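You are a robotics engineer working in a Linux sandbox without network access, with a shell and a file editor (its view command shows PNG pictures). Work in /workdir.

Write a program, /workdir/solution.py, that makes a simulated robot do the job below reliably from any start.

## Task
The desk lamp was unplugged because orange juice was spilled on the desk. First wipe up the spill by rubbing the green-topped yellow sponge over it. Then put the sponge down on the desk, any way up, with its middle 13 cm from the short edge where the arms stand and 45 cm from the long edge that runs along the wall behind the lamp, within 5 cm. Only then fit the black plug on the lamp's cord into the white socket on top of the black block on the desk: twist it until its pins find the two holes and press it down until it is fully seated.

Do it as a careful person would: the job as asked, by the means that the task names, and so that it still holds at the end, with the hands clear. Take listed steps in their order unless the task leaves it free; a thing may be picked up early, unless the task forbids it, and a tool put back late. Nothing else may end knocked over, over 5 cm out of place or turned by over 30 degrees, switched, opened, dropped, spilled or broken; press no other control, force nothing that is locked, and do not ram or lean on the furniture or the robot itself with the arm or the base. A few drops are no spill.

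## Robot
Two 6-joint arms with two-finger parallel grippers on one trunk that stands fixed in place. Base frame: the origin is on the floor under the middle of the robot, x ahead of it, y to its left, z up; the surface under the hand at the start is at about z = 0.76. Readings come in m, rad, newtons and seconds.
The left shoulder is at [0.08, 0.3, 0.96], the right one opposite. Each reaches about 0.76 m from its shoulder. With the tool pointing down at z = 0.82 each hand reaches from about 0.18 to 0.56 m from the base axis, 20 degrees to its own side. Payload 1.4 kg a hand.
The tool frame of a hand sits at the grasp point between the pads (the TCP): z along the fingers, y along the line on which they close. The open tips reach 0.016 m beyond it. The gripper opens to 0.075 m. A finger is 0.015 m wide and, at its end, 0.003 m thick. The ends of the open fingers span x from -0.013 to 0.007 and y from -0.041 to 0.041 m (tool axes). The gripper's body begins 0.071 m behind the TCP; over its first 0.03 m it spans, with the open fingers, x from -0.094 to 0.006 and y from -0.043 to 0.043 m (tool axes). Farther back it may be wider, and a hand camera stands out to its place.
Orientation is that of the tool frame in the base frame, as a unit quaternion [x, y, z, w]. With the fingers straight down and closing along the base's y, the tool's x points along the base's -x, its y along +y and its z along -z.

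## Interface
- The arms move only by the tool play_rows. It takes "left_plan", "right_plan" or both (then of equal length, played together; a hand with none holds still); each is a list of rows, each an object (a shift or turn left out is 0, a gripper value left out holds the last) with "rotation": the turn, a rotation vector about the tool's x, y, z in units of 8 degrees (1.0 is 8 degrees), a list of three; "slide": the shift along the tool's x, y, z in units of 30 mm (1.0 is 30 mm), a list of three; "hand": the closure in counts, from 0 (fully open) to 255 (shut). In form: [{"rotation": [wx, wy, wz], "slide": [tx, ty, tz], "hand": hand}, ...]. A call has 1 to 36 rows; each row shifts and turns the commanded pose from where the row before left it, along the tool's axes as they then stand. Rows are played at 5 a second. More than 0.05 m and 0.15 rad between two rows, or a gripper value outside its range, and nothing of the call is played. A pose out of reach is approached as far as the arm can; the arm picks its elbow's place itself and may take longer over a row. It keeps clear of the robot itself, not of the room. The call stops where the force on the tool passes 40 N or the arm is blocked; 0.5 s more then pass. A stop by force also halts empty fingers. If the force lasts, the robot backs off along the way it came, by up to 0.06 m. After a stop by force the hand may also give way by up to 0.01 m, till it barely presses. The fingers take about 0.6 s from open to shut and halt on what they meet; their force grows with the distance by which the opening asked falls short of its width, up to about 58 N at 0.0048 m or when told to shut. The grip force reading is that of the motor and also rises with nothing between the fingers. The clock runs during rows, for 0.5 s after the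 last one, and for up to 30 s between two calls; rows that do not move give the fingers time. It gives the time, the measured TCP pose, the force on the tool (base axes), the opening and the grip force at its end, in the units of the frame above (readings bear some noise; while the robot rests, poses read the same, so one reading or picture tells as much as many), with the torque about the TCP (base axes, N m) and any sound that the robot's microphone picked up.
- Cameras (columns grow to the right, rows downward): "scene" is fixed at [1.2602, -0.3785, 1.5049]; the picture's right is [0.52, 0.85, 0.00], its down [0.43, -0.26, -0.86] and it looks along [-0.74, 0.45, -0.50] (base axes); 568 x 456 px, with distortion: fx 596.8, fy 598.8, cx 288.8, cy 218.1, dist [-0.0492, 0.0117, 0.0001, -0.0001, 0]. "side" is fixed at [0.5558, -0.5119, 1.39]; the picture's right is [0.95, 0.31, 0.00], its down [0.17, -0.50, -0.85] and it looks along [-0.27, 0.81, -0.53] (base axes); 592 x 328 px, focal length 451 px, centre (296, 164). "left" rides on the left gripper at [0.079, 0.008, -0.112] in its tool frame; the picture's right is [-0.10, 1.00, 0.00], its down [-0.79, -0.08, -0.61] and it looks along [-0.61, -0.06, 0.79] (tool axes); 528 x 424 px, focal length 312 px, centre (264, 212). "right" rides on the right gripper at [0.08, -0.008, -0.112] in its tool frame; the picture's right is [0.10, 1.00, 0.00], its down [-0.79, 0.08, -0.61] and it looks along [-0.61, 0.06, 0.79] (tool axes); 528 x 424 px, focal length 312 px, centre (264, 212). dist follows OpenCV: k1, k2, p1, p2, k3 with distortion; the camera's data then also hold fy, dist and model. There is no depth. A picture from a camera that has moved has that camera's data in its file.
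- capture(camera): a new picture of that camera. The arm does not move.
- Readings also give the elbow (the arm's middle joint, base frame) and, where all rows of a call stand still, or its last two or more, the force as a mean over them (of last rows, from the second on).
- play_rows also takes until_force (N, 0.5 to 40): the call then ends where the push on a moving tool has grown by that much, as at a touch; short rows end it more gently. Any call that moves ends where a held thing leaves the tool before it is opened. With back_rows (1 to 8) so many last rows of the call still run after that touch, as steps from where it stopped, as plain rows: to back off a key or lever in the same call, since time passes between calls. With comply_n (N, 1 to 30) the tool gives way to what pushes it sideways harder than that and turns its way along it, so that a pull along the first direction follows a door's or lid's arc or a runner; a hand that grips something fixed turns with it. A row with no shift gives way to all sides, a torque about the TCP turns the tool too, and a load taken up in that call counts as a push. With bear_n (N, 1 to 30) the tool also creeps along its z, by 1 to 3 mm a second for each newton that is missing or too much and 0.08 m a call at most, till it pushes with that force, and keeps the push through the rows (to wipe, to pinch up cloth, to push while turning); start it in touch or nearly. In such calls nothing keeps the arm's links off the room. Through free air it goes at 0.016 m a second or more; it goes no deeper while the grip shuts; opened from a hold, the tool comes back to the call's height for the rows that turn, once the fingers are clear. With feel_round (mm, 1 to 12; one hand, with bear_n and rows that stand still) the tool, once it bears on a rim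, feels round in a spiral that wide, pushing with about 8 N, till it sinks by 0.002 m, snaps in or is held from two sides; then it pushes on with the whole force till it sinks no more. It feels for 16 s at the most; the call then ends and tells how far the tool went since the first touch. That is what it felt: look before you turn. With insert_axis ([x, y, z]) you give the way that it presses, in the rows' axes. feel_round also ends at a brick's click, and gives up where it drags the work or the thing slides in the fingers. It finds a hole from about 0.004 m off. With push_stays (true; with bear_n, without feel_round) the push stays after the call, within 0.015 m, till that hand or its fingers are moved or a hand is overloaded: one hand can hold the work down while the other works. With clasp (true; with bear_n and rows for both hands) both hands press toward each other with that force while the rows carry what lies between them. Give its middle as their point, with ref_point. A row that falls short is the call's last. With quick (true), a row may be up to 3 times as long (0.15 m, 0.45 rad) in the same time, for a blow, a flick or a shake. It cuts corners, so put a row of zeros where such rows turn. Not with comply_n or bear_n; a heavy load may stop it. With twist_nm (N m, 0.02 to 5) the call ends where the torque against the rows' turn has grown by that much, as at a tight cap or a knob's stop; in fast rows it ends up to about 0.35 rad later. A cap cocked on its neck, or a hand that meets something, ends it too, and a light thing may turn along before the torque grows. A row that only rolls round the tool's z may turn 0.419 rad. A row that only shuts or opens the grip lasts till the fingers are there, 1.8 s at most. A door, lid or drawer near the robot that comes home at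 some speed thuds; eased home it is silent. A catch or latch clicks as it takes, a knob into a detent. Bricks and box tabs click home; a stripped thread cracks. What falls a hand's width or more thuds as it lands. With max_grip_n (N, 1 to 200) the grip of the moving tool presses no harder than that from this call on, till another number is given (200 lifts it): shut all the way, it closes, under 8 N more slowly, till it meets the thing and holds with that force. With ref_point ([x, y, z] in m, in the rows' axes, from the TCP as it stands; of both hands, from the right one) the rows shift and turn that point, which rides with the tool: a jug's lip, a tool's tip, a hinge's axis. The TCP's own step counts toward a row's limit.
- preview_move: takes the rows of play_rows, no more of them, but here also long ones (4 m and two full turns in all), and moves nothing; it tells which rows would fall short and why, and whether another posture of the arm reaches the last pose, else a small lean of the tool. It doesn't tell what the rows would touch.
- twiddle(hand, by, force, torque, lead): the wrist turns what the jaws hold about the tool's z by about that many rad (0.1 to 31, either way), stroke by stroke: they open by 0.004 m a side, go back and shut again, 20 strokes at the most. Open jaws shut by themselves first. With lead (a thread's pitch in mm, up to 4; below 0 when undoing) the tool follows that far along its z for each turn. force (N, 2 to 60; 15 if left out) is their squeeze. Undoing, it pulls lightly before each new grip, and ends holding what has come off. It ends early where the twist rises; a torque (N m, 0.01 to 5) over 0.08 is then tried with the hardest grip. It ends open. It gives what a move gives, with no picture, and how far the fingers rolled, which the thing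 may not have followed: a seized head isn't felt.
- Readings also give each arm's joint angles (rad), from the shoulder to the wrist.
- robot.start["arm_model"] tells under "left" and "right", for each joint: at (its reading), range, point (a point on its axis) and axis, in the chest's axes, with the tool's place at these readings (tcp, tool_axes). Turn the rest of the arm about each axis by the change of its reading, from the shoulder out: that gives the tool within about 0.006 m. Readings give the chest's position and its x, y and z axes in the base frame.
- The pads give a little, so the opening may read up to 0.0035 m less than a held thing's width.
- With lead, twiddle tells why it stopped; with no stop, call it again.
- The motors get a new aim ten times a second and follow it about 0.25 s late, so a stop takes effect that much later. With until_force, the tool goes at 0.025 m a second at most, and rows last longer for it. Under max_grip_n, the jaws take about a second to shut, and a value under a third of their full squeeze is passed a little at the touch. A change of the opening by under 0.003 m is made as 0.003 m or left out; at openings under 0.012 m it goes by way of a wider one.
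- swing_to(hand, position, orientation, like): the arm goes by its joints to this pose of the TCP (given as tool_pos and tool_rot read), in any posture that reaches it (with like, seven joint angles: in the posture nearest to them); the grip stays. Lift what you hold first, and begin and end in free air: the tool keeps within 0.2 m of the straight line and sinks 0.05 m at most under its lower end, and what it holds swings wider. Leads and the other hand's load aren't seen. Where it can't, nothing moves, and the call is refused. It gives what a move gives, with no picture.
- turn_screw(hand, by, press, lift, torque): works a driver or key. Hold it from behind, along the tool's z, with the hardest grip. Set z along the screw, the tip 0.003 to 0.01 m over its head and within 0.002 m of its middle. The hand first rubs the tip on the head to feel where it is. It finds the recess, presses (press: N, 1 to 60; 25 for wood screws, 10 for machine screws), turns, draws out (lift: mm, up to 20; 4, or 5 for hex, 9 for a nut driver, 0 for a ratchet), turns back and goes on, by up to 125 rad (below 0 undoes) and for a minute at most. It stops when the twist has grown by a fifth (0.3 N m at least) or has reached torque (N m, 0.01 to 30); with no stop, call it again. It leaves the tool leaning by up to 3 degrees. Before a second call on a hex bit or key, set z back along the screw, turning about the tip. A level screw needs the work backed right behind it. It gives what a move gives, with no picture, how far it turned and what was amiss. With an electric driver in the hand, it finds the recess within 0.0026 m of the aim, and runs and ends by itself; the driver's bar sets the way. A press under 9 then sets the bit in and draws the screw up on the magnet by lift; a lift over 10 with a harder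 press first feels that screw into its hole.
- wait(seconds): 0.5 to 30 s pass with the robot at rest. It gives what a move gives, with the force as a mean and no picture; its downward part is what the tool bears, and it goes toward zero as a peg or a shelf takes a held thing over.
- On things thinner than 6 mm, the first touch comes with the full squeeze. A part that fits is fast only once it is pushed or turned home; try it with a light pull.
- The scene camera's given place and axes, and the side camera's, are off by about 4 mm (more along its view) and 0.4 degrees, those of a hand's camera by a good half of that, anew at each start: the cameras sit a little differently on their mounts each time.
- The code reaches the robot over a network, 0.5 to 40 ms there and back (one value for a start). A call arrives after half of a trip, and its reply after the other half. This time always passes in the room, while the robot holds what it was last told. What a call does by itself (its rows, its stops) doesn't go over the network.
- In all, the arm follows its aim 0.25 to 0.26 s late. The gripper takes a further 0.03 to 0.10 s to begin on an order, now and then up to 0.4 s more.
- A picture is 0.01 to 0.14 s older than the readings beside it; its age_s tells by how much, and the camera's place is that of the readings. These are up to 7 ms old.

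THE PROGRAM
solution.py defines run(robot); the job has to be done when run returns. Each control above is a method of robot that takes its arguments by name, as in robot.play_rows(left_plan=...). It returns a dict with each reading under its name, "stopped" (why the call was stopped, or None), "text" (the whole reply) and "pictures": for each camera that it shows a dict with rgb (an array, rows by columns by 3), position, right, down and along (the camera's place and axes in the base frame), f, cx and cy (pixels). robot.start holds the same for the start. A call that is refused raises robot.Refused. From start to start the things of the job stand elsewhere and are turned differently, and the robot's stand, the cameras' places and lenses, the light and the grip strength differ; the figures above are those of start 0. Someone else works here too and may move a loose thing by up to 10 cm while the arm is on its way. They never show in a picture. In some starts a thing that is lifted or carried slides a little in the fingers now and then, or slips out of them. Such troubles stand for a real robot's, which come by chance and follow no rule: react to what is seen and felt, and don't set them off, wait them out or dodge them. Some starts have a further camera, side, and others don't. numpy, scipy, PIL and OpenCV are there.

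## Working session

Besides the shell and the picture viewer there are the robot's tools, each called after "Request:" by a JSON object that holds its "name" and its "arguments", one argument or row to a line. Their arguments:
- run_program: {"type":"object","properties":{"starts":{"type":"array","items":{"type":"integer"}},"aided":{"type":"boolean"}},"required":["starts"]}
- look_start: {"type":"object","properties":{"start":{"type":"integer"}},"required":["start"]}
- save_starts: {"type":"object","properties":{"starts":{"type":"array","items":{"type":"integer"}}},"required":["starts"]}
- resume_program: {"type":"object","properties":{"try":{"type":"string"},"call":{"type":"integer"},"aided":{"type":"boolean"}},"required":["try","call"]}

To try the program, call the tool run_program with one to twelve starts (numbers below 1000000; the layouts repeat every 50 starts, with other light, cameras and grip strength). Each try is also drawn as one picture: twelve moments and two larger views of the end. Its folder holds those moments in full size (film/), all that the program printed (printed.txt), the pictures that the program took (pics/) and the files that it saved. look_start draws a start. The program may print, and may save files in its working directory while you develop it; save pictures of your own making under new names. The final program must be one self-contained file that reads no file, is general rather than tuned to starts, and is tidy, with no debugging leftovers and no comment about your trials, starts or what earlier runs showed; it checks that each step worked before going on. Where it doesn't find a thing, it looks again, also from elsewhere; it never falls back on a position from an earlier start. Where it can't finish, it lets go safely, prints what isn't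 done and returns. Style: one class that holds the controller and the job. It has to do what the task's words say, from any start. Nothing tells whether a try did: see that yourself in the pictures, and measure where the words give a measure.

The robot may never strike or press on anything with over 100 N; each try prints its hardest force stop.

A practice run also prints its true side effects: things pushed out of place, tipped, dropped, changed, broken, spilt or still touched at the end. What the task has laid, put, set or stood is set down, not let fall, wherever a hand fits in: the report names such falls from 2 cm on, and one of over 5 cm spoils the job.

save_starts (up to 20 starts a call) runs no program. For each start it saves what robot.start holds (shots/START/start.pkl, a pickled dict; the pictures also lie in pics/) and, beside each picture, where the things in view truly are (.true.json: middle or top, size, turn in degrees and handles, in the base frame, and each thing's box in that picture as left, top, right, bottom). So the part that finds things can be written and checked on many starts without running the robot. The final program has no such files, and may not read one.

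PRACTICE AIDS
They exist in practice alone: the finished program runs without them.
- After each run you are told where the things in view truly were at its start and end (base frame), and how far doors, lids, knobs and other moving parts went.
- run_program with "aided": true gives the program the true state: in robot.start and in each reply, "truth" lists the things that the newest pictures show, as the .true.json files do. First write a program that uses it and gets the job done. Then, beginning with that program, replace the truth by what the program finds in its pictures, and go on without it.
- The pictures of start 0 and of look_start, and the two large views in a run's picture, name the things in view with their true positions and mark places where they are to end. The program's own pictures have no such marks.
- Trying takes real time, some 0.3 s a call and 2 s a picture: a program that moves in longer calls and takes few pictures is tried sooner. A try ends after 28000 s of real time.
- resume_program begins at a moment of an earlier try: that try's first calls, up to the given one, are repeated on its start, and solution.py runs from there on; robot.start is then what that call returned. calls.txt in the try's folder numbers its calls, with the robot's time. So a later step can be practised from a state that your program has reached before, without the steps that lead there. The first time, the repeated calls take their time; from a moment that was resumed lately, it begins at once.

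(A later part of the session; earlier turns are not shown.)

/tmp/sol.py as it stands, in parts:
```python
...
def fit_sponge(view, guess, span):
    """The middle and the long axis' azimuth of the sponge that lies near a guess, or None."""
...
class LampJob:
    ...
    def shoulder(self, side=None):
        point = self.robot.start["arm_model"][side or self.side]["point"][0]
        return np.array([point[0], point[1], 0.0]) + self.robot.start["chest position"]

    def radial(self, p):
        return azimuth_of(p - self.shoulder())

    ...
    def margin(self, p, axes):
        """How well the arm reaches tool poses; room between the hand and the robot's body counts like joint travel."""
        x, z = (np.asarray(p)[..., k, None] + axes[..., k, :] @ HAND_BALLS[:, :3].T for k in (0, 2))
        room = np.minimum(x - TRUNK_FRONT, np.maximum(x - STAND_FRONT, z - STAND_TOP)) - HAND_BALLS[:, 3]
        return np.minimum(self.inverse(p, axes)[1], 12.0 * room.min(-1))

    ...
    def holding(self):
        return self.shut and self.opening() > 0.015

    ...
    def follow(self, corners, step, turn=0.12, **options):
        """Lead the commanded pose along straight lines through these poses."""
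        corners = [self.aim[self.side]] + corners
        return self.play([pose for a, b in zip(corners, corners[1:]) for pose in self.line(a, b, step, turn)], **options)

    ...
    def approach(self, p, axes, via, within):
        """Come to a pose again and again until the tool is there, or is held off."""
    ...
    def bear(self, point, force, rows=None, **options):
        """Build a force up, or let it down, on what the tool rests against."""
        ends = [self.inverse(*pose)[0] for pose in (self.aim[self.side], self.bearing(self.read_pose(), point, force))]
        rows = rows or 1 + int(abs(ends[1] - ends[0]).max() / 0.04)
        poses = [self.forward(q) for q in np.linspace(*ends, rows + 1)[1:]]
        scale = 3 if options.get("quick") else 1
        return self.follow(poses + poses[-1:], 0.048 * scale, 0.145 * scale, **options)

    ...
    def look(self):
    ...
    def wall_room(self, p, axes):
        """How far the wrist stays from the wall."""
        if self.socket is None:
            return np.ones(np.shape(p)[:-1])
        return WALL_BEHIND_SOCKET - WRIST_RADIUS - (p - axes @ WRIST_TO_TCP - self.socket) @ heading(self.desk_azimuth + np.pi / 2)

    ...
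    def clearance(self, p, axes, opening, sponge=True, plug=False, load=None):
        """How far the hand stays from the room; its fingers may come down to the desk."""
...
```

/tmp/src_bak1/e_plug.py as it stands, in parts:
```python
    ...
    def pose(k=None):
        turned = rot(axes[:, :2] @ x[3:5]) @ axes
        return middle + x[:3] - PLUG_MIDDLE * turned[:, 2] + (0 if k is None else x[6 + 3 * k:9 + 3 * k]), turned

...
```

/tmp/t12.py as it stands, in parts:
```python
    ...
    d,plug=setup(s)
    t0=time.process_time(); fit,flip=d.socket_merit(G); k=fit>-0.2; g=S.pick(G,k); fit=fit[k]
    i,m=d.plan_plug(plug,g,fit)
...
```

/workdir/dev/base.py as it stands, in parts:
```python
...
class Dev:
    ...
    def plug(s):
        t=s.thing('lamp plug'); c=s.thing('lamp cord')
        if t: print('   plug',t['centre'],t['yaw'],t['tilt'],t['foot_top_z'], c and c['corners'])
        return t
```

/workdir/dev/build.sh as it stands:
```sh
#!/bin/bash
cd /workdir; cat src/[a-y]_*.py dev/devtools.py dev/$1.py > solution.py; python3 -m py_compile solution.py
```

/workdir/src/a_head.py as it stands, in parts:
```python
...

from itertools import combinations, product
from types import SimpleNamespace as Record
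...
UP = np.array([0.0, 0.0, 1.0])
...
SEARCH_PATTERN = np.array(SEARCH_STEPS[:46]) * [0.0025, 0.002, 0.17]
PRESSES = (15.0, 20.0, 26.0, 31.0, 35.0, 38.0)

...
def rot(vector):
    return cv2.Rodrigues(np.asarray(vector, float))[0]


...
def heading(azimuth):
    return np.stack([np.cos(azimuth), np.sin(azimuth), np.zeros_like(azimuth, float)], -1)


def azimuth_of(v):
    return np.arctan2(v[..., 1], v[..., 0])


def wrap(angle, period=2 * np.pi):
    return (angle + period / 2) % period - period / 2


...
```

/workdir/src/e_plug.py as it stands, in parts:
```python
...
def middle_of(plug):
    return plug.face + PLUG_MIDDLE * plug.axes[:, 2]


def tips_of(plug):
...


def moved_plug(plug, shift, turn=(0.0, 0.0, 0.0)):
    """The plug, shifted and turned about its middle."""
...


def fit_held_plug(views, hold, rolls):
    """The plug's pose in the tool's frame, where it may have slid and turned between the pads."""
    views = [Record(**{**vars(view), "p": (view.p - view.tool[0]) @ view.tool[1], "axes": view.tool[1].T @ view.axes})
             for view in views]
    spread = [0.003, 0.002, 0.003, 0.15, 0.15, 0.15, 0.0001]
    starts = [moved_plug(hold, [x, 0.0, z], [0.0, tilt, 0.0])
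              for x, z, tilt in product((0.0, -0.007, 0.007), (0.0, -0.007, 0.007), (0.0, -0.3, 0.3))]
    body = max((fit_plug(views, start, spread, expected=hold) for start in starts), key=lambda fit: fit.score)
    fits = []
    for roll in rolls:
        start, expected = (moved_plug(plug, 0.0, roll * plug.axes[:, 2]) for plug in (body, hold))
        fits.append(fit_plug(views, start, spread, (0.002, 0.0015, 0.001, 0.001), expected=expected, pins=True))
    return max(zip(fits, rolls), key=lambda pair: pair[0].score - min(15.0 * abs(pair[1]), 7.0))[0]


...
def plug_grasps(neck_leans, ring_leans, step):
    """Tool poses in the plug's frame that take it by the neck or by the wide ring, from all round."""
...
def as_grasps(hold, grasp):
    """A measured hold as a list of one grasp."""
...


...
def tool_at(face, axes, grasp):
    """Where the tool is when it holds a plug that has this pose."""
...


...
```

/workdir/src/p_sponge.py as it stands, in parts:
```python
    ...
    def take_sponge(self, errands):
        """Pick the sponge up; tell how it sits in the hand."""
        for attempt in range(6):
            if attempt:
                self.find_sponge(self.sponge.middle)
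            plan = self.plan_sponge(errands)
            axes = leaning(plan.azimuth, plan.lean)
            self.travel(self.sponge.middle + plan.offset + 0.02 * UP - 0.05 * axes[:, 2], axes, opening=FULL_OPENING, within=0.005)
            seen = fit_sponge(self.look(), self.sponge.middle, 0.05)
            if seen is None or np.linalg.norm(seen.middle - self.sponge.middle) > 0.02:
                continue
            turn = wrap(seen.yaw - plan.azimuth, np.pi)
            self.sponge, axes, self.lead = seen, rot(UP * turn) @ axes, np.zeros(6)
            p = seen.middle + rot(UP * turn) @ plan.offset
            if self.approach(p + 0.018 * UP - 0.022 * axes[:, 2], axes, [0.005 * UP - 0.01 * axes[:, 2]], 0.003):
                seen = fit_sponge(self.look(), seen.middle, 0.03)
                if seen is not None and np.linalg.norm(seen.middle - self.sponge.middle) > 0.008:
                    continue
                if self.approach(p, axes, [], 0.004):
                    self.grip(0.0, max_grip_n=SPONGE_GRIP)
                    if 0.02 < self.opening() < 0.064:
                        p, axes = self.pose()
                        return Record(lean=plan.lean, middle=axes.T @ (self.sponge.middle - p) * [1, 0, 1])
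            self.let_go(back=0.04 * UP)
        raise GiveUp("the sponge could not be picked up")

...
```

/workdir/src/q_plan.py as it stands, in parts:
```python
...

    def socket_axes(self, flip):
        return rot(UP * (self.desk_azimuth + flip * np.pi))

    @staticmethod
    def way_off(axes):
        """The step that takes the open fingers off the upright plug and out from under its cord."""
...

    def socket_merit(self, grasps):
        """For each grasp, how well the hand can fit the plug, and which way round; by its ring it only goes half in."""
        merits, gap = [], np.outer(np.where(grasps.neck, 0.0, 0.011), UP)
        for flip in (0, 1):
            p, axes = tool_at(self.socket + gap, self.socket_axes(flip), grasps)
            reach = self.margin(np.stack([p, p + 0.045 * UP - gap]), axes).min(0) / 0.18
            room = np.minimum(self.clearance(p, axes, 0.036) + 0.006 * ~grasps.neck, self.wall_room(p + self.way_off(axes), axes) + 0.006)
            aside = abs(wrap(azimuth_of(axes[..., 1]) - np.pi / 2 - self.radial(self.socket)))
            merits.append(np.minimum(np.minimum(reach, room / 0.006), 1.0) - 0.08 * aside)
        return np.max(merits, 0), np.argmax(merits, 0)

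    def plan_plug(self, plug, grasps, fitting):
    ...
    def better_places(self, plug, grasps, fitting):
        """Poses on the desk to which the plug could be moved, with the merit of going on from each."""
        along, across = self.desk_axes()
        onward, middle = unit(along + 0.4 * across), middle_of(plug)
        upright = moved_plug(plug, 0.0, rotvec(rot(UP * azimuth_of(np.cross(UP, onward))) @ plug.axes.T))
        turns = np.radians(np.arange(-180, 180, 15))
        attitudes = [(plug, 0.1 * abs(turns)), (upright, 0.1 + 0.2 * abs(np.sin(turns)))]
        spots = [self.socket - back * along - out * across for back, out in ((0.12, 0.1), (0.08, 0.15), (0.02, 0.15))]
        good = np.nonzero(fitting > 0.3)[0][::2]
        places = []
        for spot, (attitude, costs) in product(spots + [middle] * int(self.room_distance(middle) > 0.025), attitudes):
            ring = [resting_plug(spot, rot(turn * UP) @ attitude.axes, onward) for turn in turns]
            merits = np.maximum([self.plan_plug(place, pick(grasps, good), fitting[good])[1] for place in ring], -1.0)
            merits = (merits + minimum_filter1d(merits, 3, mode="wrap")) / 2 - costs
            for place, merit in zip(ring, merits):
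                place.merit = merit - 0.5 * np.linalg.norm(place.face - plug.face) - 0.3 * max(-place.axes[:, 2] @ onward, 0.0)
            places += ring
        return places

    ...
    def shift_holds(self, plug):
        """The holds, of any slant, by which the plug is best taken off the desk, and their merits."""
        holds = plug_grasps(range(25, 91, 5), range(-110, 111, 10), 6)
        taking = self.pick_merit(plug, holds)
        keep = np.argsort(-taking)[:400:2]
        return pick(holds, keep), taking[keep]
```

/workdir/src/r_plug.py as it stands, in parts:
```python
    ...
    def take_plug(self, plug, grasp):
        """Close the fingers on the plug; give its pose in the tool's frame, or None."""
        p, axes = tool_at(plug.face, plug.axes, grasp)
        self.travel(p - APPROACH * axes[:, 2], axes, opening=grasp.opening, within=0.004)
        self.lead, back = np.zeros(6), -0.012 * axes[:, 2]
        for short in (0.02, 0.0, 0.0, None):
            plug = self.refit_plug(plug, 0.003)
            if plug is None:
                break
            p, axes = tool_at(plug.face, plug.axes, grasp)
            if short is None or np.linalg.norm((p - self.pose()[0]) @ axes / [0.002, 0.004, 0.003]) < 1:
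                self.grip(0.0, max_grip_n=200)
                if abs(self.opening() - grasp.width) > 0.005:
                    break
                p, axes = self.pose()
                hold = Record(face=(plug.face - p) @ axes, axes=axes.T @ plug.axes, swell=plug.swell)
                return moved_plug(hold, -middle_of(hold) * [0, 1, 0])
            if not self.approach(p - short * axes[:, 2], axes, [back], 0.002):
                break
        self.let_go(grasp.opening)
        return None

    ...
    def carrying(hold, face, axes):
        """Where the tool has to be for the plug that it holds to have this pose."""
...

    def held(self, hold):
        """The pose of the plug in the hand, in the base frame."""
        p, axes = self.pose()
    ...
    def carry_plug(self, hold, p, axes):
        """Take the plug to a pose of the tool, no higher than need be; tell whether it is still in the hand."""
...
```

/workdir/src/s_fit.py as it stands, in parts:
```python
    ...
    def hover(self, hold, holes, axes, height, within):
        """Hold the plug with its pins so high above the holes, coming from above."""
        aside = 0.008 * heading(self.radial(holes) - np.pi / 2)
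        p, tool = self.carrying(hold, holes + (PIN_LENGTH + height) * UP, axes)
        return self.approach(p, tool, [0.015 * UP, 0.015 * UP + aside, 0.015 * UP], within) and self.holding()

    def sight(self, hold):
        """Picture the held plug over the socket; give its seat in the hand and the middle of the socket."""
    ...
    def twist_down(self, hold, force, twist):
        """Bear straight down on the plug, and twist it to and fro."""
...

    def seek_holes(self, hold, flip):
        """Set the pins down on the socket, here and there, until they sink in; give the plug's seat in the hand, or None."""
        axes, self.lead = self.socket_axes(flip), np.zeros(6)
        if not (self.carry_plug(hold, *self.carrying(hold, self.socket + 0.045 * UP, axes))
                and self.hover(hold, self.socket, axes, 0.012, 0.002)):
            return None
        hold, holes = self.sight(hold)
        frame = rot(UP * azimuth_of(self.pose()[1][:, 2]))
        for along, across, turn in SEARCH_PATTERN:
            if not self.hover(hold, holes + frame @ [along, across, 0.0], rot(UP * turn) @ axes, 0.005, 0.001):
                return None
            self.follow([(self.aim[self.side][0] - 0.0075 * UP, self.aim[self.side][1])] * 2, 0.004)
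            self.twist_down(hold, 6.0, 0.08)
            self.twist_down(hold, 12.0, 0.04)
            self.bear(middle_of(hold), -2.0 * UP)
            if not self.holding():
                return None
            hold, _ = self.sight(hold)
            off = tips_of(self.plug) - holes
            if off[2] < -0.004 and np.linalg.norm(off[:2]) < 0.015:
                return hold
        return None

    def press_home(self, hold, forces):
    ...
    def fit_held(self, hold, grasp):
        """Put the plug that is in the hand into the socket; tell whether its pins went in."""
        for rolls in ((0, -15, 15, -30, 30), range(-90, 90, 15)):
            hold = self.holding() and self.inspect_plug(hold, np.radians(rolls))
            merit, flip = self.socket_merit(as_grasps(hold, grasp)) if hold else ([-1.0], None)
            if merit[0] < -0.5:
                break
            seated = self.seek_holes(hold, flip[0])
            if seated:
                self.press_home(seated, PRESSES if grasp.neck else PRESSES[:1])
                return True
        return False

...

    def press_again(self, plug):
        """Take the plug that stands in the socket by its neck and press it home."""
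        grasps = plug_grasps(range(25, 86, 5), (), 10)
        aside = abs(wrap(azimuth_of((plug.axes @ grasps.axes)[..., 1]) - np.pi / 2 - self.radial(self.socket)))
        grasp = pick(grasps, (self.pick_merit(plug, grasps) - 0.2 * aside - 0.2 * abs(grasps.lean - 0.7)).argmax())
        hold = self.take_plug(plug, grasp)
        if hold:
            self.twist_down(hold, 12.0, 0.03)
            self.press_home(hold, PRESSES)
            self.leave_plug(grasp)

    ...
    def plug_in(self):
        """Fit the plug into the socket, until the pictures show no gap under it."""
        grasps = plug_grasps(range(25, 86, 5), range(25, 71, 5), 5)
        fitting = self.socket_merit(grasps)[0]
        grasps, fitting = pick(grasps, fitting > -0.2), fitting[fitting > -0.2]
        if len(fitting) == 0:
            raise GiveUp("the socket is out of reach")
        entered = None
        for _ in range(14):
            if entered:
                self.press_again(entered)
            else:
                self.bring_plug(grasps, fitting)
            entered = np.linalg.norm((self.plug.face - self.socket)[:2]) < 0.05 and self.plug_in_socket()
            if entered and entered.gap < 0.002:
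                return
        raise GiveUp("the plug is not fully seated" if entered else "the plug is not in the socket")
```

```bash
cd /workdir && cp -r src /tmp/src_bak4 && python3 - <<'EOF'
import re
def sub(f,a,b,n=1):
    s=open(f).read(); assert s.count(a)>=1,(f,a); open(f,'w').write(s.replace(a,b) if n==0 else s.replace(a,b,n))
# 1 swell
sub('src/r_plug.py','swell=plug.swell)','swell=0.4 * plug.swell)')
sub('src/e_plug.py','spread = [0.003, 0.002, 0.003, 0.15, 0.15, 0.15, 0.0001]','spread = [0.003, 0.002, 0.003, 0.15, 0.15, 0.15, 0.0002]')
# 5 take_plug
sub('src/r_plug.py','''            if short is None or np.linalg.norm((p - self.pose()[0]) @ axes / [0.002, 0.004, 0.003]) < 1:
''','''            if np.linalg.norm((p - self.pose()[0]) @ axes / [0.002, 0.004, 0.003]) < (3 if short is None else 1):
''')
sub('src/r_plug.py','''            if not self.approach(p - short * axes[:, 2], axes, [back], 0.002):
                break
''','''            if short is None or not self.approach(p - short * axes[:, 2], axes, [back], 0.002) and self.state["stopped"]:
                break
''')
# 2 seek_holes
sub('src/s_fit.py','''    def seek_holes(self, hold, flip):
        """Set the pins down on the socket, here and there, until they sink in; give the plug's seat in the hand, or None."""
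        axes, self.lead = self.socket_axes(flip), np.zeros(6)
        if not (self.carry_plug(hold, *self.carrying(hold, self.socket + 0.045 * UP, axes))
                and self.hover(hold, self.socket, axes, 0.012, 0.002)):
            return None
        hold, holes = self.sight(hold)
        frame = rot(UP * azimuth_of(self.pose()[1][:, 2]))
        for along, across, turn in SEARCH_PATTERN:
            if not self.hover(hold, holes + frame @ [along, across, 0.0], rot(UP * turn) @ axes, 0.005, 0.001):
                return None
            self.follow([(self.aim[self.side][0] - 0.0075 * UP, self.aim[self.side][1])] * 2, 0.004)
            self.twist_down(hold, 6.0, 0.08)
            self.twist_down(hold, 12.0, 0.04)
            self.bear(middle_of(hold), -2.0 * UP)
            if not self.holding():
                return None
            hold, _ = self.sight(hold)
            off = tips_of(self.plug) - holes
            if off[2] < -0.004 and np.linalg.norm(off[:2]) < 0.015:
                return hold
        return None
''','''    def seek_holes(self, hold, axes):
        """Set the pins down on the socket, here and there, until they sink in; give the plug's seat in the hand, or None."""
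        self.lead, plate = np.zeros(6), -1.0
        if not self.carry_plug(hold, *self.carrying(hold, self.socket + 0.045 * UP, axes)):
            return None
        self.hover(hold, self.socket, axes, 0.012, 0.002)
        hold, holes = self.sight(hold)
        frame = rot(UP * azimuth_of(self.pose()[1][:, 2]))
        for along, across, turn in SEARCH_PATTERN:
            if self.state["stopped"] or not self.holding():
                return None
            if not self.hover(hold, holes + frame @ [along, across, 0.0], rot(UP * turn) @ axes, 0.005, 0.001):
                continue
            self.follow([(self.aim[self.side][0] - 0.0075 * UP, self.aim[self.side][1])] * 2, 0.004)
            self.twist_down(hold, 6.0, 0.08)
            level = tips_of(self.held(hold))[2] - holes[2]
            if level < max(-0.0035, plate - 0.0015):
                self.twist_down(hold, 12.0, 0.04)
            plate = max(plate, level)
            self.bear(middle_of(hold), -2.0 * UP)
            hold, _ = self.sight(hold)
            off = tips_of(self.plug) - holes
            if self.holding() and off[2] < -0.004 and np.linalg.norm(off[:2]) < 0.02:
                return hold
        return None
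''')
sub('src/s_fit.py','''        return self.approach(p, tool, [0.015 * UP, 0.015 * UP + aside, 0.015 * UP], within) and self.holding()''',
'''        return self.approach(p, tool, [0.015 * UP, 0.015 * UP + aside, 0.015 * UP], within)''')
sub('src/s_fit.py','''            merit, flip = self.socket_merit(as_grasps(hold, grasp)) if hold else ([-1.0], None)
            if merit[0] < -0.5:
                break
            seated = self.seek_holes(hold, flip[0])
''','''            merit, axes = self.socket_attitude(as_grasps(hold, grasp)) if hold else (-1.0, None)
            if merit < -0.5:
                break
            seated = self.seek_holes(hold, axes)
''')
sub('src/s_fit.py','''        grasps = plug_grasps(range(25, 86, 5), range(25, 71, 5), 5)
        fitting = self.socket_merit(grasps)[0]
''','''        grasps = plug_grasps(NECK_LEANS, range(25, 71, 5), 5)
        fitting = self.fitting_merit(grasps)
''')
sub('src/q_plan.py','''    def socket_axes(self, flip):
        return rot(UP * (self.desk_azimuth + flip * np.pi))

''','')
sub('src/q_plan.py','''    def socket_merit(self, grasps):
        """For each grasp, how well the hand can fit the plug, and which way round; by its ring it only goes half in."""
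        merits, gap = [], np.outer(np.where(grasps.neck, 0.0, 0.011), UP)
        for flip in (0, 1):
            p, axes = tool_at(self.socket + gap, self.socket_axes(flip), grasps)
            reach = self.margin(np.stack([p, p + 0.045 * UP - gap]), axes).min(0) / 0.18
            room = np.minimum(self.clearance(p, axes, 0.036) + 0.006 * ~grasps.neck, self.wall_room(p + self.way_off(axes), axes) + 0.006)
            aside = abs(wrap(azimuth_of(axes[..., 1]) - np.pi / 2 - self.radial(self.socket)))
            merits.append(np.minimum(np.minimum(reach, room / 0.006), 1.0) - 0.08 * aside)
        return np.max(merits, 0), np.argmax(merits, 0)
''','''    def socket_merit(self, grasps, attitude):
        """For each grasp, how well the hand can fit the plug in this attitude; by its ring it only goes half in."""
        gap = np.outer(np.where(grasps.neck, 0.0, 0.011), UP)
        p, axes = tool_at(self.socket + gap, attitude, grasps)
        reach = self.margin(np.stack([p, p + 0.045 * UP - gap]), axes).min(0) / 0.18
        room = np.minimum(self.clearance(p, axes, 0.036) + 0.006 * ~grasps.neck, self.wall_room(p + self.way_off(axes), axes) + 0.006)
        aside = abs(wrap(azimuth_of(axes[..., 1]) - np.pi / 2 - self.radial(self.socket)))
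        return np.minimum(np.minimum(reach, room / 0.006), 1.0) - 0.08 * aside

    def fitting_merit(self, grasps):
        """For each grasp, how well the hand can fit the plug, also if that sits a little turned in the fingers."""
        merits = np.array([[self.socket_merit(grasps, rot(UP * (self.desk_azimuth + flip + turn))) for turn in (0.0, -0.15, 0.15)]
                           for flip in (0.0, np.pi)])
        return np.minimum(merits[:, 0], 0.7 * merits[:, 0] + 0.3 * np.maximum(merits.min(1), -1.0)).max(0)

    def socket_attitude(self, grasp):
        """The merit of fitting the plug with this grasp, and its attitude for that: upright, unless a slight tilt helps."""
        across = heading(self.radial(self.socket) + np.pi / 2)
        options = [(rot(-tilt * across) @ rot(UP * (self.desk_azimuth + flip)), 4.0 * tilt)
                   for flip, tilt in product((0.0, np.pi), (0.0, 0.07, 0.14))]
        return max(((self.socket_merit(grasp, axes)[0] - cost, axes) for axes, cost in options), key=lambda option: option[0])
''')
sub('src/q_plan.py','holds = plug_grasps(range(25, 91, 5), range(-110, 111, 10), 6)','holds = plug_grasps(NECK_LEANS, range(-110, 111, 10), 6)')
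sub('src/a_head.py','PRESSES =','NECK_LEANS = np.r_[25:60:5, 60:75:2.5, 75:91:5]\nPRESSES =')
# 4 re-lay
sub('src/q_plan.py','''        attitudes = [(plug, 0.1 * abs(turns)), (upright, 0.1 + 0.2 * abs(np.sin(turns)))]
''','''        lying = plug.axes[2, 2] < 0.7
        attitudes = [(plug, 0.1 * abs(turns)), (upright, 0.1 + 0.25 * lying + 0.2 * abs(np.sin(turns)))]
        attitudes += [(moved_plug(plug, 0.0, roll * plug.axes[:, 2]), 0.2 + 0.1 * abs(turns)) for roll in (-0.8, 0.8) if lying]
''')
sub('src/q_plan.py','''            merits = (merits + minimum_filter1d(merits, 3, mode="wrap")) / 2 - costs
''','''            far = max(np.linalg.norm((spot - self.shoulder())[:2]) - 0.55, 0.0)
            merits = (merits + minimum_filter1d(merits, 3, mode="wrap")) / 2 - costs - 2.0 * far
''')
EOF
sed -i 's/^G=S.plug_grasps.*/G=S.plug_grasps(S.NECK_LEANS,range(25,71,5),5)/; s/fit,flip=d.socket_merit(G)/fit=d.fitting_merit(G)/' /tmp/t12.py; time python3 /tmp/t12.py
```

```text
0 0.96  55 | 1 0.98  55 | 2 0.98  55 | 3 0.98  55 | 4 0.94  60 | 5 0.90  55 | 6 0.94  55 | 
7 -0.09  68 r 0.74 at [-0.06 -0.13] tilt 0 points -180 pins 68 -> -0.15 take 1.00/1.00 th 55  at [-0.16 -0.05] tilt 0 points -180 pins 83 after -0.01 0.8s
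 | 
8 -5.14  75 r 0.72 at [ 0.01 -0.14] tilt 0 points -180 pins 79 -> -0.17 take 0.12/0.12 th 68  at [-0.12 -0.1 ] tilt 0 points -180 pins 34 after 0.72 0.7s
 | 9 0.98  55 | 10 0.97  55 | 11 0.91  63 | 
12L -0.59  70 r 0.58 at [-0.   -0.17] tilt 105 points -61 pins 29 -> 0.30 take 1.00/1.00 th -70 ring at [-0.12 -0.12] tilt 105 points -91 pins 179 after 0.56 2.6s
 | 13 0.89  63 | 14 0.99  50 | 15 0.95  60 | 16L 0.96  55 | 17 0.95  50 | 
18L -0.10  60 r 0.58 at [-0.05 -0.13] tilt 90 points 98 pins 8 -> 0.58 take 1.00/0.64 th 65  at [-0.04 -0.15] tilt 0 points 102 pins 112 after 0.95 2.9s
 | 19 0.98  55 | 20 0.99  50 | 21 0.90  63 | 22 0.58  65 | 23 0.92  60 | 24 0.99  50 | 25 0.91  55 | 26 0.99  50 | 27 0.99  50 | 28 0.96  60 | 
29L -1.46  70 r 0.52 at [ 0.02 -0.22] tilt 49 points 129 pins 39 -> 0.88 take 1.00/1.00 th 90 ring at [-0.08 -0.14] tilt 49 points 114 pins 24 after 0.98 4.2s
 | 30 0.66  65 | 
31L 0.01  68 r 0.67 at [-0.11 -0.14] tilt 90 points -67 pins 23 -> 0.47 take 1.00/1.00 th -50 ring at [-0.12 -0.1 ] tilt 0 points 67 pins 142 after 0.98 1.8s
 | 
32L -2.22  75 r 0.58 at [-0.04 -0.21] tilt 55 points 145 pins 55 -> 0.85 take 1.00/1.00 th 100 ring at [-0.09 -0.14] tilt 55 points 115 pins 25 after 0.97 3.2s
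 | 33 0.92  50 | 34 0.95  63 | 35 0.99  50 | 36L 0.98  50 | 
37L 0.45  50 r 0.57 at [-0.08 -0.15] tilt 85 points -55 pins 35 -> 0.81 take 1.00/1.00 th -40 ring at [-0.12 -0.12] tilt 85 points -85 pins 5 after 0.89 3.2s
 | 38 0.99  50 | 39L 0.64 ring 70 | 
40L -4.01 ring 70 r 0.52 at [-0.07 -0.23] tilt 75 points 150 pins 60 -> 0.77 take 1.00/1.00 th 110 ring at [-0.07 -0.25] tilt 75 points -135 pins 135 after 0.93 3.6s
 | 41L 0.99  50 | 42 0.89  45 | 
43L -0.28  70 r 0.67 at [-0.1 -0.1] tilt 90 points 111 pins 21 -> -0.37 take 0.63/0.63 th 110 ring at [-0.12 -0.08] tilt 90 points 96 pins 6 after -0.10 1.6s
 | 44 0.96  55 | 45 0.98  50 | 46L 0.65 ring 70 | 
47L -0.27  70 r 0.48 at [-0.07 -0.2 ] tilt 90 points 127 pins 37 -> 0.66 take 1.00/1.00 th 110 ring at [-0.07 -0.22] tilt 90 points -128 pins 142 after 0.88 3.9s
 | 48 0.99  50 | 49 0.99  50 | 
real	0m37.424s
user	0m36.479s
sys	0m0.286s
```

```bash
cd /workdir && python3 - <<'EOF'
def sub(f,a,b,n=1):
    s=open(f).read(); assert s.count(a)>=1,(f,a); open(f,'w').write(s.replace(a,b) if n==0 else s.replace(a,b,n))
sub('src/p_sponge.py','''            seen = fit_sponge(self.look(), self.sponge.middle, 0.05)
            if seen is None or''','''            seen = fit_sponge(self.look(), self.sponge.middle, 0.05) or attempt > 1 and self.sponge
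            if not seen or''')
sub('src/s_fit.py','def press_again(self, plug):','def press_again(self, plug, lean):')
sub('src/s_fit.py','0.2 * abs(grasps.lean - 0.7)','0.2 * abs(grasps.lean - lean)')
sub('src/s_fit.py','grasps = plug_grasps(range(25, 86, 5), (), 10)','grasps = plug_grasps(NECK_LEANS, (), 10)')
sub('src/s_fit.py','        entered = None\n','        entered, leans = None, cycle((0.7, 0.5, 0.9))\n')
sub('src/s_fit.py','self.press_again(entered)','self.press_again(entered, next(leans))')
sub('src/a_head.py','import combinations, product','import combinations, cycle, product')
EOF
bash dev/build.sh full
```

```text
(no output)
```

Request:
{"name": "run_program", "arguments": {
  "starts": [4,40,46,7,8,43,2,11,16,22],
  "aided": true
}}

```text
start 4: the program ran to its end; ended at 182 s after 147 calls; force stops 0; side effects: none; picture: runs/038_start4/film.png
truly, at the start (base frame, m): sponge middle [0.518, 0.158, 0.776]; desk middle [1.335, -0.28, 0.38], turned 0.0 degrees; lamp plug middle [0.687, 0.076, 0.789], turned 134.0 degrees; desk socket middle [0.73, 0.28, 0.794], turned 0.0 degrees
truly, at the end (base frame, m): sponge middle [0.532, -0.101, 0.776]; desk middle [1.335, -0.28, 0.38], turned 0.0 degrees; lamp plug middle [0.73, 0.28, 0.817], turned -180.0 degrees; desk socket middle [0.73, 0.28, 0.794], turned 0.0 degrees; magnifying glass middle [0.55, -0.36, 0.769], turned 12.0 degrees; coin middle [0.63, -0.285, 0.761], turned 150.0 degrees; coin middle [0.665, -0.24, 0.761], turned 50.0 degrees
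truly, parts that move: note checker switch turns from -12 (shut) to 12 (open) degrees: -12 at the start, -12 to -12 on the way, -12 at the end; desk lamp switch turns from -12 (shut) to 12 (open) degrees: 12 at the start, 12 to 12 on the way, 12 at the end
The job is done.

start 40: the program ran to its end; ended at 689 s after 505 calls; force stops 0; side effects: none; picture: runs/038_start40/film.png
truly, at the start (base frame, m): sponge middle [0.368, 0.214, 0.776]; desk middle [1.185, -0.23, 0.38], turned 0.0 degrees; lamp plug middle [0.521, 0.091, 0.78], turned -120.0 degrees; desk socket middle [0.58, 0.33, 0.794], turned 0.0 degrees; coin middle [0.515, -0.19, 0.761], turned 50.0 degrees; coin middle [0.48, -0.235, 0.761], turned 150.0 degrees; magnifying glass middle [0.4, -0.31, 0.769], turned 12.0 degrees; coin middle [0.565, -0.175, 0.761], turned 100.0 degrees; coin middle [0.55, -0.23, 0.761], turned 0.0 degrees; lamp cord middle [0.684, 0.222, 0.772]; note checker middle [0.68, 0.02, 0.804], turned 0.0 degrees
truly, at the end (base frame, m): sponge middle [0.384, -0.053, 0.776]; desk middle [1.185, -0.23, 0.38], turned 0.0 degrees; lamp plug middle [0.58, 0.33, 0.816], turned 0.0 degrees; desk socket middle [0.58, 0.33, 0.794], turned 0.0 degrees; magnifying glass middle [0.4, -0.31, 0.769], turned 12.0 degrees; coin middle [0.48, -0.235, 0.761], turned 150.0 degrees; ruler middle [0.5, -0.405, 0.761], turned 1.0 degrees; coin middle [0.515, -0.19, 0.761], turned 50.0 degrees; coin middle [0.55, -0.23, 0.761], turned 0.0 degrees; coin middle [0.565, -0.175, 0.761], turned 100.0 degrees; lamp cord middle [0.688, 0.329, 0.799]
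truly, parts that move: note checker switch turns from -12 (shut) to 12 (open) degrees: -12 at the start, -12 to -12 on the way, -12 at the end; desk lamp switch turns from -12 (shut) to 12 (open) degrees: 12 at the start, 12 to 12 on the way, 12 at the end
The job is done.

start 46: the program ran to its end; ended at 238 s after 189 calls; force stops 0; side effects: none; picture: runs/038_start46/film.png
truly, at the start (base frame, m): sponge middle [0.317, 0.246, 0.776]; desk middle [1.135, -0.18, 0.38], turned 0.0 degrees; lamp plug middle [0.45, 0.278, 0.778], turned 2.0 degrees; desk socket middle [0.53, 0.38, 0.794], turned 0.0 degrees; coin middle [0.465, -0.14, 0.761], turned 50.0 degrees; coin middle [0.43, -0.185, 0.761], turned 150.0 degrees; coin middle [0.515, -0.125, 0.761], turned 100.0 degrees; magnifying glass middle [0.35, -0.26, 0.769], turned 12.0 degrees; coin middle [0.5, -0.18, 0.761], turned 0.0 degrees; note checker middle [0.63, 0.07, 0.804], turned 0.0 degrees; lamp cord middle [0.618, 0.307, 0.77]
truly, at the end (base frame, m): sponge middle [0.497, 0.004, 0.776]; desk middle [1.135, -0.18, 0.38], turned 0.0 degrees; lamp plug middle [0.53, 0.38, 0.816], turned 180.0 degrees; desk socket middle [0.53, 0.38, 0.794], turned 0.0 degrees; magnifying glass middle [0.35, -0.26, 0.769], turned 12.0 degrees; ruler middle [0.45, -0.355, 0.761], turned 1.0 degrees; coin middle [0.43, -0.185, 0.761], turned 150.0 degrees; coin middle [0.465, -0.14, 0.761], turned 50.0 degrees; coin middle [0.5, -0.18, 0.761], turned 0.0 degrees; coin middle [0.515, -0.125, 0.761], turned 100.0 degrees; lamp cord middle [0.61, 0.394, 0.809]; eraser middle [0.65, 0.235, 0.766], turned 25.0 degrees; calculator middle [0.65, -0.22, 0.77], turned -8.0 degrees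; note checker middle [0.632, 0.072, 0.804], turned 0.0 degrees
truly, parts that move: note checker switch turns from -12 (shut) to 12 (open) degrees: -12 at the start, -12 to -12 on the way, -12 at the end; desk lamp switch turns from -12 (shut) to 12 (open) degrees: 12 at the start, 12 to 12 on the way, 12 at the end
The job is done.

start 7: the program ran to its end; ended at 158 s after 136 calls; force stops 0; side effects: none; picture: runs/038_start7/film.png
truly, at the start (base frame, m): sponge middle [0.547, -0.115, 0.776]; desk middle [0.817, -1.001, 0.38], turned -45.0 degrees; lamp plug middle [0.724, -0.306, 0.789], turned -112.0 degrees; desk socket middle [0.785, -0.177, 0.794], turned -45.0 degrees; coin middle [0.315, -0.506, 0.761], turned 105.0 degrees; magnifying glass middle [0.205, -0.502, 0.769], turned -33.0 degrees; coin middle [0.371, -0.499, 0.761], turned 5.0 degrees; coin middle [0.417, -0.523, 0.761], turned 55.0 degrees; coin middle [0.368, -0.552, 0.761], turned -45.0 degrees
truly, at the end (base frame, m): sponge middle [0.373, -0.309, 0.776]; desk middle [0.817, -1.001, 0.38], turned -45.0 degrees; lamp plug middle [0.66, -0.21, 0.778], turned -62.0 degrees; desk socket middle [0.785, -0.177, 0.794], turned -45.0 degrees; coin middle [0.315, -0.506, 0.761], turned 105.0 degrees; coin middle [0.371, -0.499, 0.761], turned 5.0 degrees; magnifying glass middle [0.205, -0.502, 0.769], turned -33.0 degrees; coin middle [0.417, -0.523, 0.761], turned 55.0 degrees; coin middle [0.368, -0.552, 0.761], turned -45.0 degrees; ruler middle [0.209, -0.64, 0.761], turned -44.0 degrees; note checker middle [0.636, -0.467, 0.804], turned -45.0 degrees
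truly, parts that move: note checker switch turns from -12 (shut) to 12 (open) degrees: -12 at the start, -12 to -12 on the way, -12 at the end; desk lamp switch turns from -12 (shut) to 12 (open) degrees: 12 at the start, 12 to 12 on the way, 12 at the end
Not done: fit the plug (the plug lies where the hand cannot take it).

start 8: the program ran to its end; ended at 121 s after 102 calls; force stops 0; side effects: none; picture: runs/038_start8/film.png
truly, at the start (base frame, m): sponge middle [0.563, 0.215, 0.776]; desk middle [1.385, -0.23, 0.38], turned 0.0 degrees; lamp plug middle [0.791, 0.194, 0.789], turned -101.0 degrees; desk socket middle [0.78, 0.33, 0.794], turned 0.0 degrees
truly, at the end (base frame, m): sponge middle [0.583, -0.05, 0.776]; desk middle [1.385, -0.23, 0.38], turned 0.0 degrees; lamp plug middle [0.791, 0.194, 0.789], turned -101.0 degrees; desk socket middle [0.78, 0.33, 0.794], turned 0.0 degrees; magnifying glass middle [0.6, -0.31, 0.769], turned 12.0 degrees
truly, parts that move: note checker switch turns from -12 (shut) to 12 (open) degrees: -12 at the start, -12 to -12 on the way, -12 at the end; desk lamp switch turns from -12 (shut) to 12 (open) degrees: 12 at the start, 12 to 12 on the way, 12 at the end
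Not done: fit the plug (the plug lies where the hand cannot take it).

start 43: the program ran to its end; ended at 124 s after 102 calls; force stops 0; side effects: none; picture: runs/038_start43/film.png
truly, at the start (base frame, m): sponge middle [0.534, 0.171, 0.776]; desk middle [1.335, -0.28, 0.38], turned 0.0 degrees; lamp plug middle [0.637, 0.174, 0.778], turned -159.0 degrees; desk socket middle [0.73, 0.28, 0.794], turned 0.0 degrees
truly, at the end (base frame, m): sponge middle [0.535, -0.093, 0.776]; desk middle [1.335, -0.28, 0.38], turned 0.0 degrees; lamp plug middle [0.637, 0.174, 0.778], turned -159.0 degrees; desk socket middle [0.73, 0.28, 0.794], turned 0.0 degrees; magnifying glass middle [0.55, -0.36, 0.769], turned 12.0 degrees; coin middle [0.63, -0.285, 0.761], turned 150.0 degrees; coin middle [0.665, -0.24, 0.761], turned 50.0 degrees
truly, parts that move: note checker switch turns from -12 (shut) to 12 (open) degrees: -12 at the start, -12 to -12 on the way, -12 at the end; desk lamp switch turns from -12 (shut) to 12 (open) degrees: 12 at the start, 12 to 12 on the way, 12 at the end
Not done: fit the plug (the plug lies where the hand cannot take it).

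start 2: the program ran to its end; ended at 267 s after 223 calls; force stops 1, the hardest at 40 N; side effects: none; picture: runs/038_start2/film.png
truly, at the start (base frame, m): sponge middle [0.364, 0.262, 0.776]; desk middle [1.185, -0.18, 0.38], turned 0.0 degrees; lamp plug middle [0.484, 0.3, 0.789], turned -107.0 degrees; desk socket middle [0.58, 0.38, 0.794], turned 0.0 degrees; coin middle [0.48, -0.185, 0.761], turned 150.0 degrees; coin middle [0.515, -0.14, 0.761], turned 50.0 degrees; magnifying glass middle [0.4, -0.26, 0.769], turned 12.0 degrees; coin middle [0.565, -0.125, 0.761], turned 100.0 degrees; coin middle [0.55, -0.18, 0.761], turned 0.0 degrees; lamp cord middle [0.649, 0.336, 0.787]
truly, at the end (base frame, m): sponge middle [0.382, -0.001, 0.776]; desk middle [1.185, -0.18, 0.38], turned 0.0 degrees; lamp plug middle [0.58, 0.38, 0.816], turned 0.0 degrees; desk socket middle [0.58, 0.38, 0.794], turned 0.0 degrees; magnifying glass middle [0.4, -0.26, 0.769], turned 12.0 degrees; ruler middle [0.5, -0.355, 0.761], turned 1.0 degrees; coin middle [0.48, -0.185, 0.761], turned 150.0 degrees; coin middle [0.515, -0.14, 0.761], turned 50.0 degrees; coin middle [0.55, -0.18, 0.761], turned 0.0 degrees; coin middle [0.565, -0.125, 0.761], turned 100.0 degrees; lamp cord middle [0.681, 0.363, 0.794]
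truly, parts that move: note checker switch turns from -12 (shut) to 12 (open) degrees: -12 at the start, -12 to -12 on the way, -12 at the end; desk lamp switch turns from -12 (shut) to 12 (open) degrees: 12 at the start, 12 to 12 on the way, 12 at the end
The job is done.

start 11: the program ran to its end; ended at 867 s after 729 calls; force stops 0; side effects: none; picture: runs/038_start11/film.png
truly, at the start (base frame, m): sponge middle [0.515, 0.172, 0.776]; desk middle [1.335, -0.28, 0.38], turned 0.0 degrees; lamp plug middle [0.744, 0.128, 0.789], turned 117.0 degrees; desk socket middle [0.73, 0.28, 0.794], turned 0.0 degrees
truly, at the end (base frame, m): sponge middle [0.532, -0.097, 0.776]; desk middle [1.335, -0.28, 0.38], turned 0.0 degrees; lamp plug middle [0.653, 0.202, 0.778], turned -136.0 degrees; desk socket middle [0.73, 0.28, 0.794], turned 0.0 degrees; magnifying glass middle [0.55, -0.36, 0.769], turned 12.0 degrees; coin middle [0.63, -0.285, 0.761], turned 150.0 degrees; coin middle [0.665, -0.24, 0.761], turned 50.0 degrees
truly, parts that move: note checker switch turns from -12 (shut) to 12 (open) degrees: -12 at the start, -12 to -12 on the way, -12 at the end; desk lamp switch turns from -12 (shut) to 12 (open) degrees: 12 at the start, 12 to 12 on the way, 12 at the end
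Not done: fit the plug (the plug is not in the socket).

start 16: the program ran to its end; ended at 403 s after 255 calls; force stops 0; side effects: none; picture: runs/038_start16/film.png
truly, at the start (base frame, m): sponge middle [0.537, 0.154, 0.776]; desk middle [1.335, -0.28, 0.38], turned 0.0 degrees; lamp plug middle [0.698, 0.108, 0.78], turned -141.0 degrees; desk socket middle [0.73, 0.28, 0.794], turned 0.0 degrees
truly, at the end (base frame, m): sponge middle [0.538, -0.092, 0.776]; desk middle [1.335, -0.28, 0.38], turned 0.0 degrees; lamp plug middle [0.73, 0.28, 0.816], turned -180.0 degrees; desk socket middle [0.73, 0.28, 0.794], turned 0.0 degrees; magnifying glass middle [0.55, -0.36, 0.769], turned 12.0 degrees; coin middle [0.63, -0.285, 0.761], turned 150.0 degrees; coin middle [0.665, -0.24, 0.761], turned 50.0 degrees
truly, parts that move: note checker switch turns from -12 (shut) to 12 (open) degrees: -12 at the start, -12 to -12 on the way, -12 at the end; desk lamp switch turns from -12 (shut) to 12 (open) degrees: 12 at the start, 12 to 12 on the way, 12 at the end
The job is done.

start 22: the program ran to its end; ended at 729 s after 624 calls; force stops 0; side effects: none; picture: runs/038_start22/film.png
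truly, at the start (base frame, m): sponge middle [0.547, 0.17, 0.776]; desk middle [1.335, -0.28, 0.38], turned 0.0 degrees; lamp plug middle [0.704, 0.106, 0.789], turned 89.0 degrees; desk socket middle [0.73, 0.28, 0.794], turned 0.0 degrees
truly, at the end (base frame, m): sponge middle [0.527, -0.096, 0.776]; desk middle [1.335, -0.28, 0.38], turned 0.0 degrees; lamp plug middle [0.589, 0.177, 0.779], turned 93.0 degrees; desk socket middle [0.73, 0.28, 0.794], turned 0.0 degrees; magnifying glass middle [0.55, -0.36, 0.769], turned 12.0 degrees; coin middle [0.63, -0.285, 0.761], turned 150.0 degrees; coin middle [0.665, -0.24, 0.761], turned 50.0 degrees
truly, parts that move: note checker switch turns from -12 (shut) to 12 (open) degrees: -12 at the start, -12 to -12 on the way, -12 at the end; desk lamp switch turns from -12 (shut) to 12 (open) degrees: 12 at the start, 12 to 12 on the way, 12 at the end
Not done: fit the plug (the plug is not in the socket).
```

```bash
cd /workdir && python3 dev/rep.py 038; python3 dev/rep.py 038 46 | head -60
```

```text
2 : P(t1 m0.81) J31.3 S W put J0.0 P(t2 m0.82) take(50 1.00) gapNone P(t87 m0.84) take(50 1.00) s(0,-0,12) s(-3,-1,-13) p15 p20 snap p26 gap0.5 | calls 227
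4 : P(t2 m0.87) J43.3 S W put !reach J0.0 P(t2 m0.84) take(63 0.66) s(-0,-1,14) s(-2,1,-14) p15 p20 !blocked p26 !blocked p31 !blocked p35 gap1.2 | calls 148
7 : P(t1 m0.79) J20.1 S W put J0.0 P(t1 m0.81) shift-0.99 take(55 1.00) laid P(t88 m0.76) shift-1.70 | calls 136
8 : P(t3 m0.90) J29.4 S W put J0.0 P(t3 m0.90) shift-2.29 | calls 100
11 : P(t1 m0.89) J42.6 S W put J0.0 P(t1 m0.88) shift0.84 take(63 0.77) laid P(t88 m0.85) shift0.30 take(ring110 0.50) laid P(t89 m0.85) shift-0.26 take(65 -0.04) MISSED P(t89 m0.80) shift0.32 take(ring110 0.40) laid P(t89 m0.77) shift0.00 take(ring-80 0.30) laid P(t90 m0.82) shift-0.25 take(65 -0.07) MISSED P(t89 m0.81) shift0.27 take(ring110 0.31) !reach laid P(t88 m0.74) shift-0.72 take(75 -0.31) shift0.64 laid P(t89 m0.77) shift-0.33 take(ring-80 0.22) laid P(t89 m0.78) shift0.16 take(ring-80 0.36) laid P(t89 m0.80) shift-0.59 take(70 -0.39) MISSED P(t91 m0.82) shift-0.31 take(ring-80 0.34) MISSED P(t103 m0.84) shift0.06 take(ring-100 0.42) !reach laid P(t104 m0.82) shift0.11 take(ring-90 0.48) MISSED | calls 751
16 : P(t67 m0.69) J23.9 S W put J0.0 P(t66 m0.72) take(65 1.00) s(0,1,13) s(2,-2,0) s(2,-3,-0) s(-0,-4,0) s(4,-2,-0) s(1,-3,-0) s(4,-5,-0) s(2,-6,-0) s(1,-2,-0) s(-0,-4,-0) s(2,-5,-0) s(3,-1,-0) s(5,-2,-1) s(-1,-5,-0) s(-3,-2,-15) p15 p20 snap p26 gap0.3 | calls 256
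22 : P(t1 m0.88) J42.7 S W put J0.0 P(t1 m0.87) shift0.83 take(63 1.00) !hand): the held thing left the tool; the comman [] laid P(t88 m0.84) shift-0.85 take(ring110 0.37) laid P(t63 m0.84) shift0.71 take(ring110 1.00) laid P(t60 m0.79) shift0.81 take(ring100 1.00) laid P(t59 m0.84) shift0.85 take(ring100 1.00) laid P(t59 m0.83) shift0.85 take(ring100 1.00) !reach laid P(t61 m0.85) shift0.86 take(ring110 1.00) laid P(t62 m0.84) shift0.77 take(ring110 1.00) !hand): the held thing left the tool; the comman [] laid P(t58 m0.79) shift0.85 take(80 1.00) laid P(t67 m0.87) shift0.77 take(ring110 1.00) laid P(t89 m0.86) shift-0.58 take(ring110 0.36) laid P(t72 m0.88) shift0.61 take(ring110 1.00) laid P(t89 m0.85) shift-0.60 take(ring110 1.00) laid P(t76 m0.82) shift0.55 take(ring110 1.00) laid | calls 650
40 : P(t73 m0.69) J43.6 S W put J0.0 P(t74 m0.75) shift0.77 take(ring110 1.00) laid P(t89 m0.80) shift0.71 take(ring110 1.00) !reach laid P(t88 m0.80) shift0.71 take(ring110 0.88) laid P(t87 m0.83) shift0.68 take(ring110 1.00) laid P(t89 m0.85) shift0.68 take(80 0.84) laid P(t88 m0.84) shift0.67 take(55 0.74) !reach laid P(t87 m0.84) shift0.70 take(65 0.80) laid P(t89 m0.83) shift0.67 take(55 0.71) !reach laid P(t88 m0.81) shift0.70 take(63 0.89) laid P(t88 m0.84) shift0.70 take(65 0.74) !reach MISSED P(t88 m0.82) shift0.69 take(80 0.87) laid P(t88 m0.89) take(55 0.68) s(-0,-2,11) s(1,-2,-10) p15 p20 p26 p31 p35 snap p38 !reach gap0.6 | calls 527
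43 : P(t89 m0.78) J46.2 S W put !reach J0.0 P(t89 m0.80) shift-1.03 | calls 100
46 : P(t91 m0.88) J4.2 S W put J0.0 P(t90 m0.92) take(ring70 0.76) shift0.61 laid P(t89 m0.89) take(ring60 0.66) s(2,-1,13) s(-0,-3,-13) p15 gap3.4 take(40 1.00) p15 p20 snap p26 gap0.5 | calls 195
== 46
 19 sponge [309.5 237.5 775.5] 156 ([0.317, 0.246, 0.776])
 30 plug [444.2 279.3 776.2] tilt 91 pins 2 match 0.88 sure 1.09 n2 ([0.45, 0.278, 0.778], 2.0, 90)
 38 juice 4.2 cm2 [372.0 170.0 760.0]
 46 took sponge p [306.7 239.7 785.7] az -24 lean 15 F [-1.2, -0.5, 1.0] w 0.04 ([0.317, 0.246, 0.776])
 54 wiped True p [360.3 160.8 780.4] az -29 lean 13 F [4.2, 2.4, 6.2] w 0.0374 ([0.372, 0.173, 0.776])
 58 put goal [486.1 -11.5 775.5] p [483.6 -8.3 792.5] az -36 lean 15 F [-1.8, 1.0, 2.2] w 0.0374 ([0.498, 0.004, 0.778])
 65 sponge [489.0 -10.2 775.5] 143 ([0.497, 0.004, 0.776])
 73 juice 0.0 cm2 
 79 plug [444.8 279.7 775.4] tilt 90 pins 1 match 0.92 sure 0.94 n2 ([0.45, 0.278, 0.778], 2.0, 90)
 79 take False 70 merit 0.76
 91 took p [442.9 273.8 784.8] az -90 lean 24 F [-0.1, 0.5, 1.5] w 0.0346 ([0.45, 0.279, 0.778], 2.0, 90)
 96 inspect [1.2 0.1 0.2] [-2.1 0.4 -15.9] 0.57
 97 shift 0.61 [400.6 286.7 778.0] tilt 90
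107 laid p [412.7 272.5 893.7] az -74 lean 23 F [-0.7, -0.3, -1.5] w 0.0515 ([0.414, 0.287, 0.778], 19.0, 90)
114 plug [405.1 288.6 775.4] tilt 89 pins 18 match 0.89 sure 1.20 n2 ([0.414, 0.287, 0.778], 19.0, 90)
114 take False 60 merit 0.66
129 took p [405.7 284.1 785.7] az -71 lean 31 F [3.6, -1.3, 1.5] w 0.0349 ([0.413, 0.29, 0.778], 19.0, 93)
134 inspect [2.0 -0.1 0.3] [-3.0 0.3 -0.5] 0.55
142 sight off [1.5 -0.7 12.9] slip 0 track 0 p [527.0 365.4 844.6] az 85 lean 64 F [0.4, -1.3, 2.0] w 0.0349 ([0.532, 0.38, 0.847], 175.0, 1)
149 sight off [-0.2 -2.6 -13.0] slip 0 track 0 p [525.5 364.1 818.7] az 84 lean 62 F [1.8, -0.8, 2.9] w 0.0349 ([0.53, 0.38, 0.822], -180.0, 0)
150 press 15 [0.5, 0.2, 13.1]
164 gap 3.4 match 0.61 p [439.9 364.4 873.6] az -1 lean 61 F [-0.7, -1.7, 2.6] w 0.0749 ([0.53, 0.38, 0.822], -180.0, 0)
164 take True 40 merit 1.00
176 took p [520.8 368.6 847.4] az 9 lean 40 F [-3.7, -1.3, 0.0] w 0.0243 ([0.53, 0.38, 0.822], 180.0, 1)
179 press 15 [0.5, 0.0, 12.3]
180 press 20 [1.0, 0.0, 17.1]
181 ! ['heard: snap']
181 press 26 [4.5, 1.3, 21.2]
195 gap 0.5 match 0.72 p [440.8 364.7 874.7] az -1 lean 60 F [-0.2, 0.1, 2.6] w 0.0749 ([0.53, 0.38, 0.816], 180.0, 1)
```

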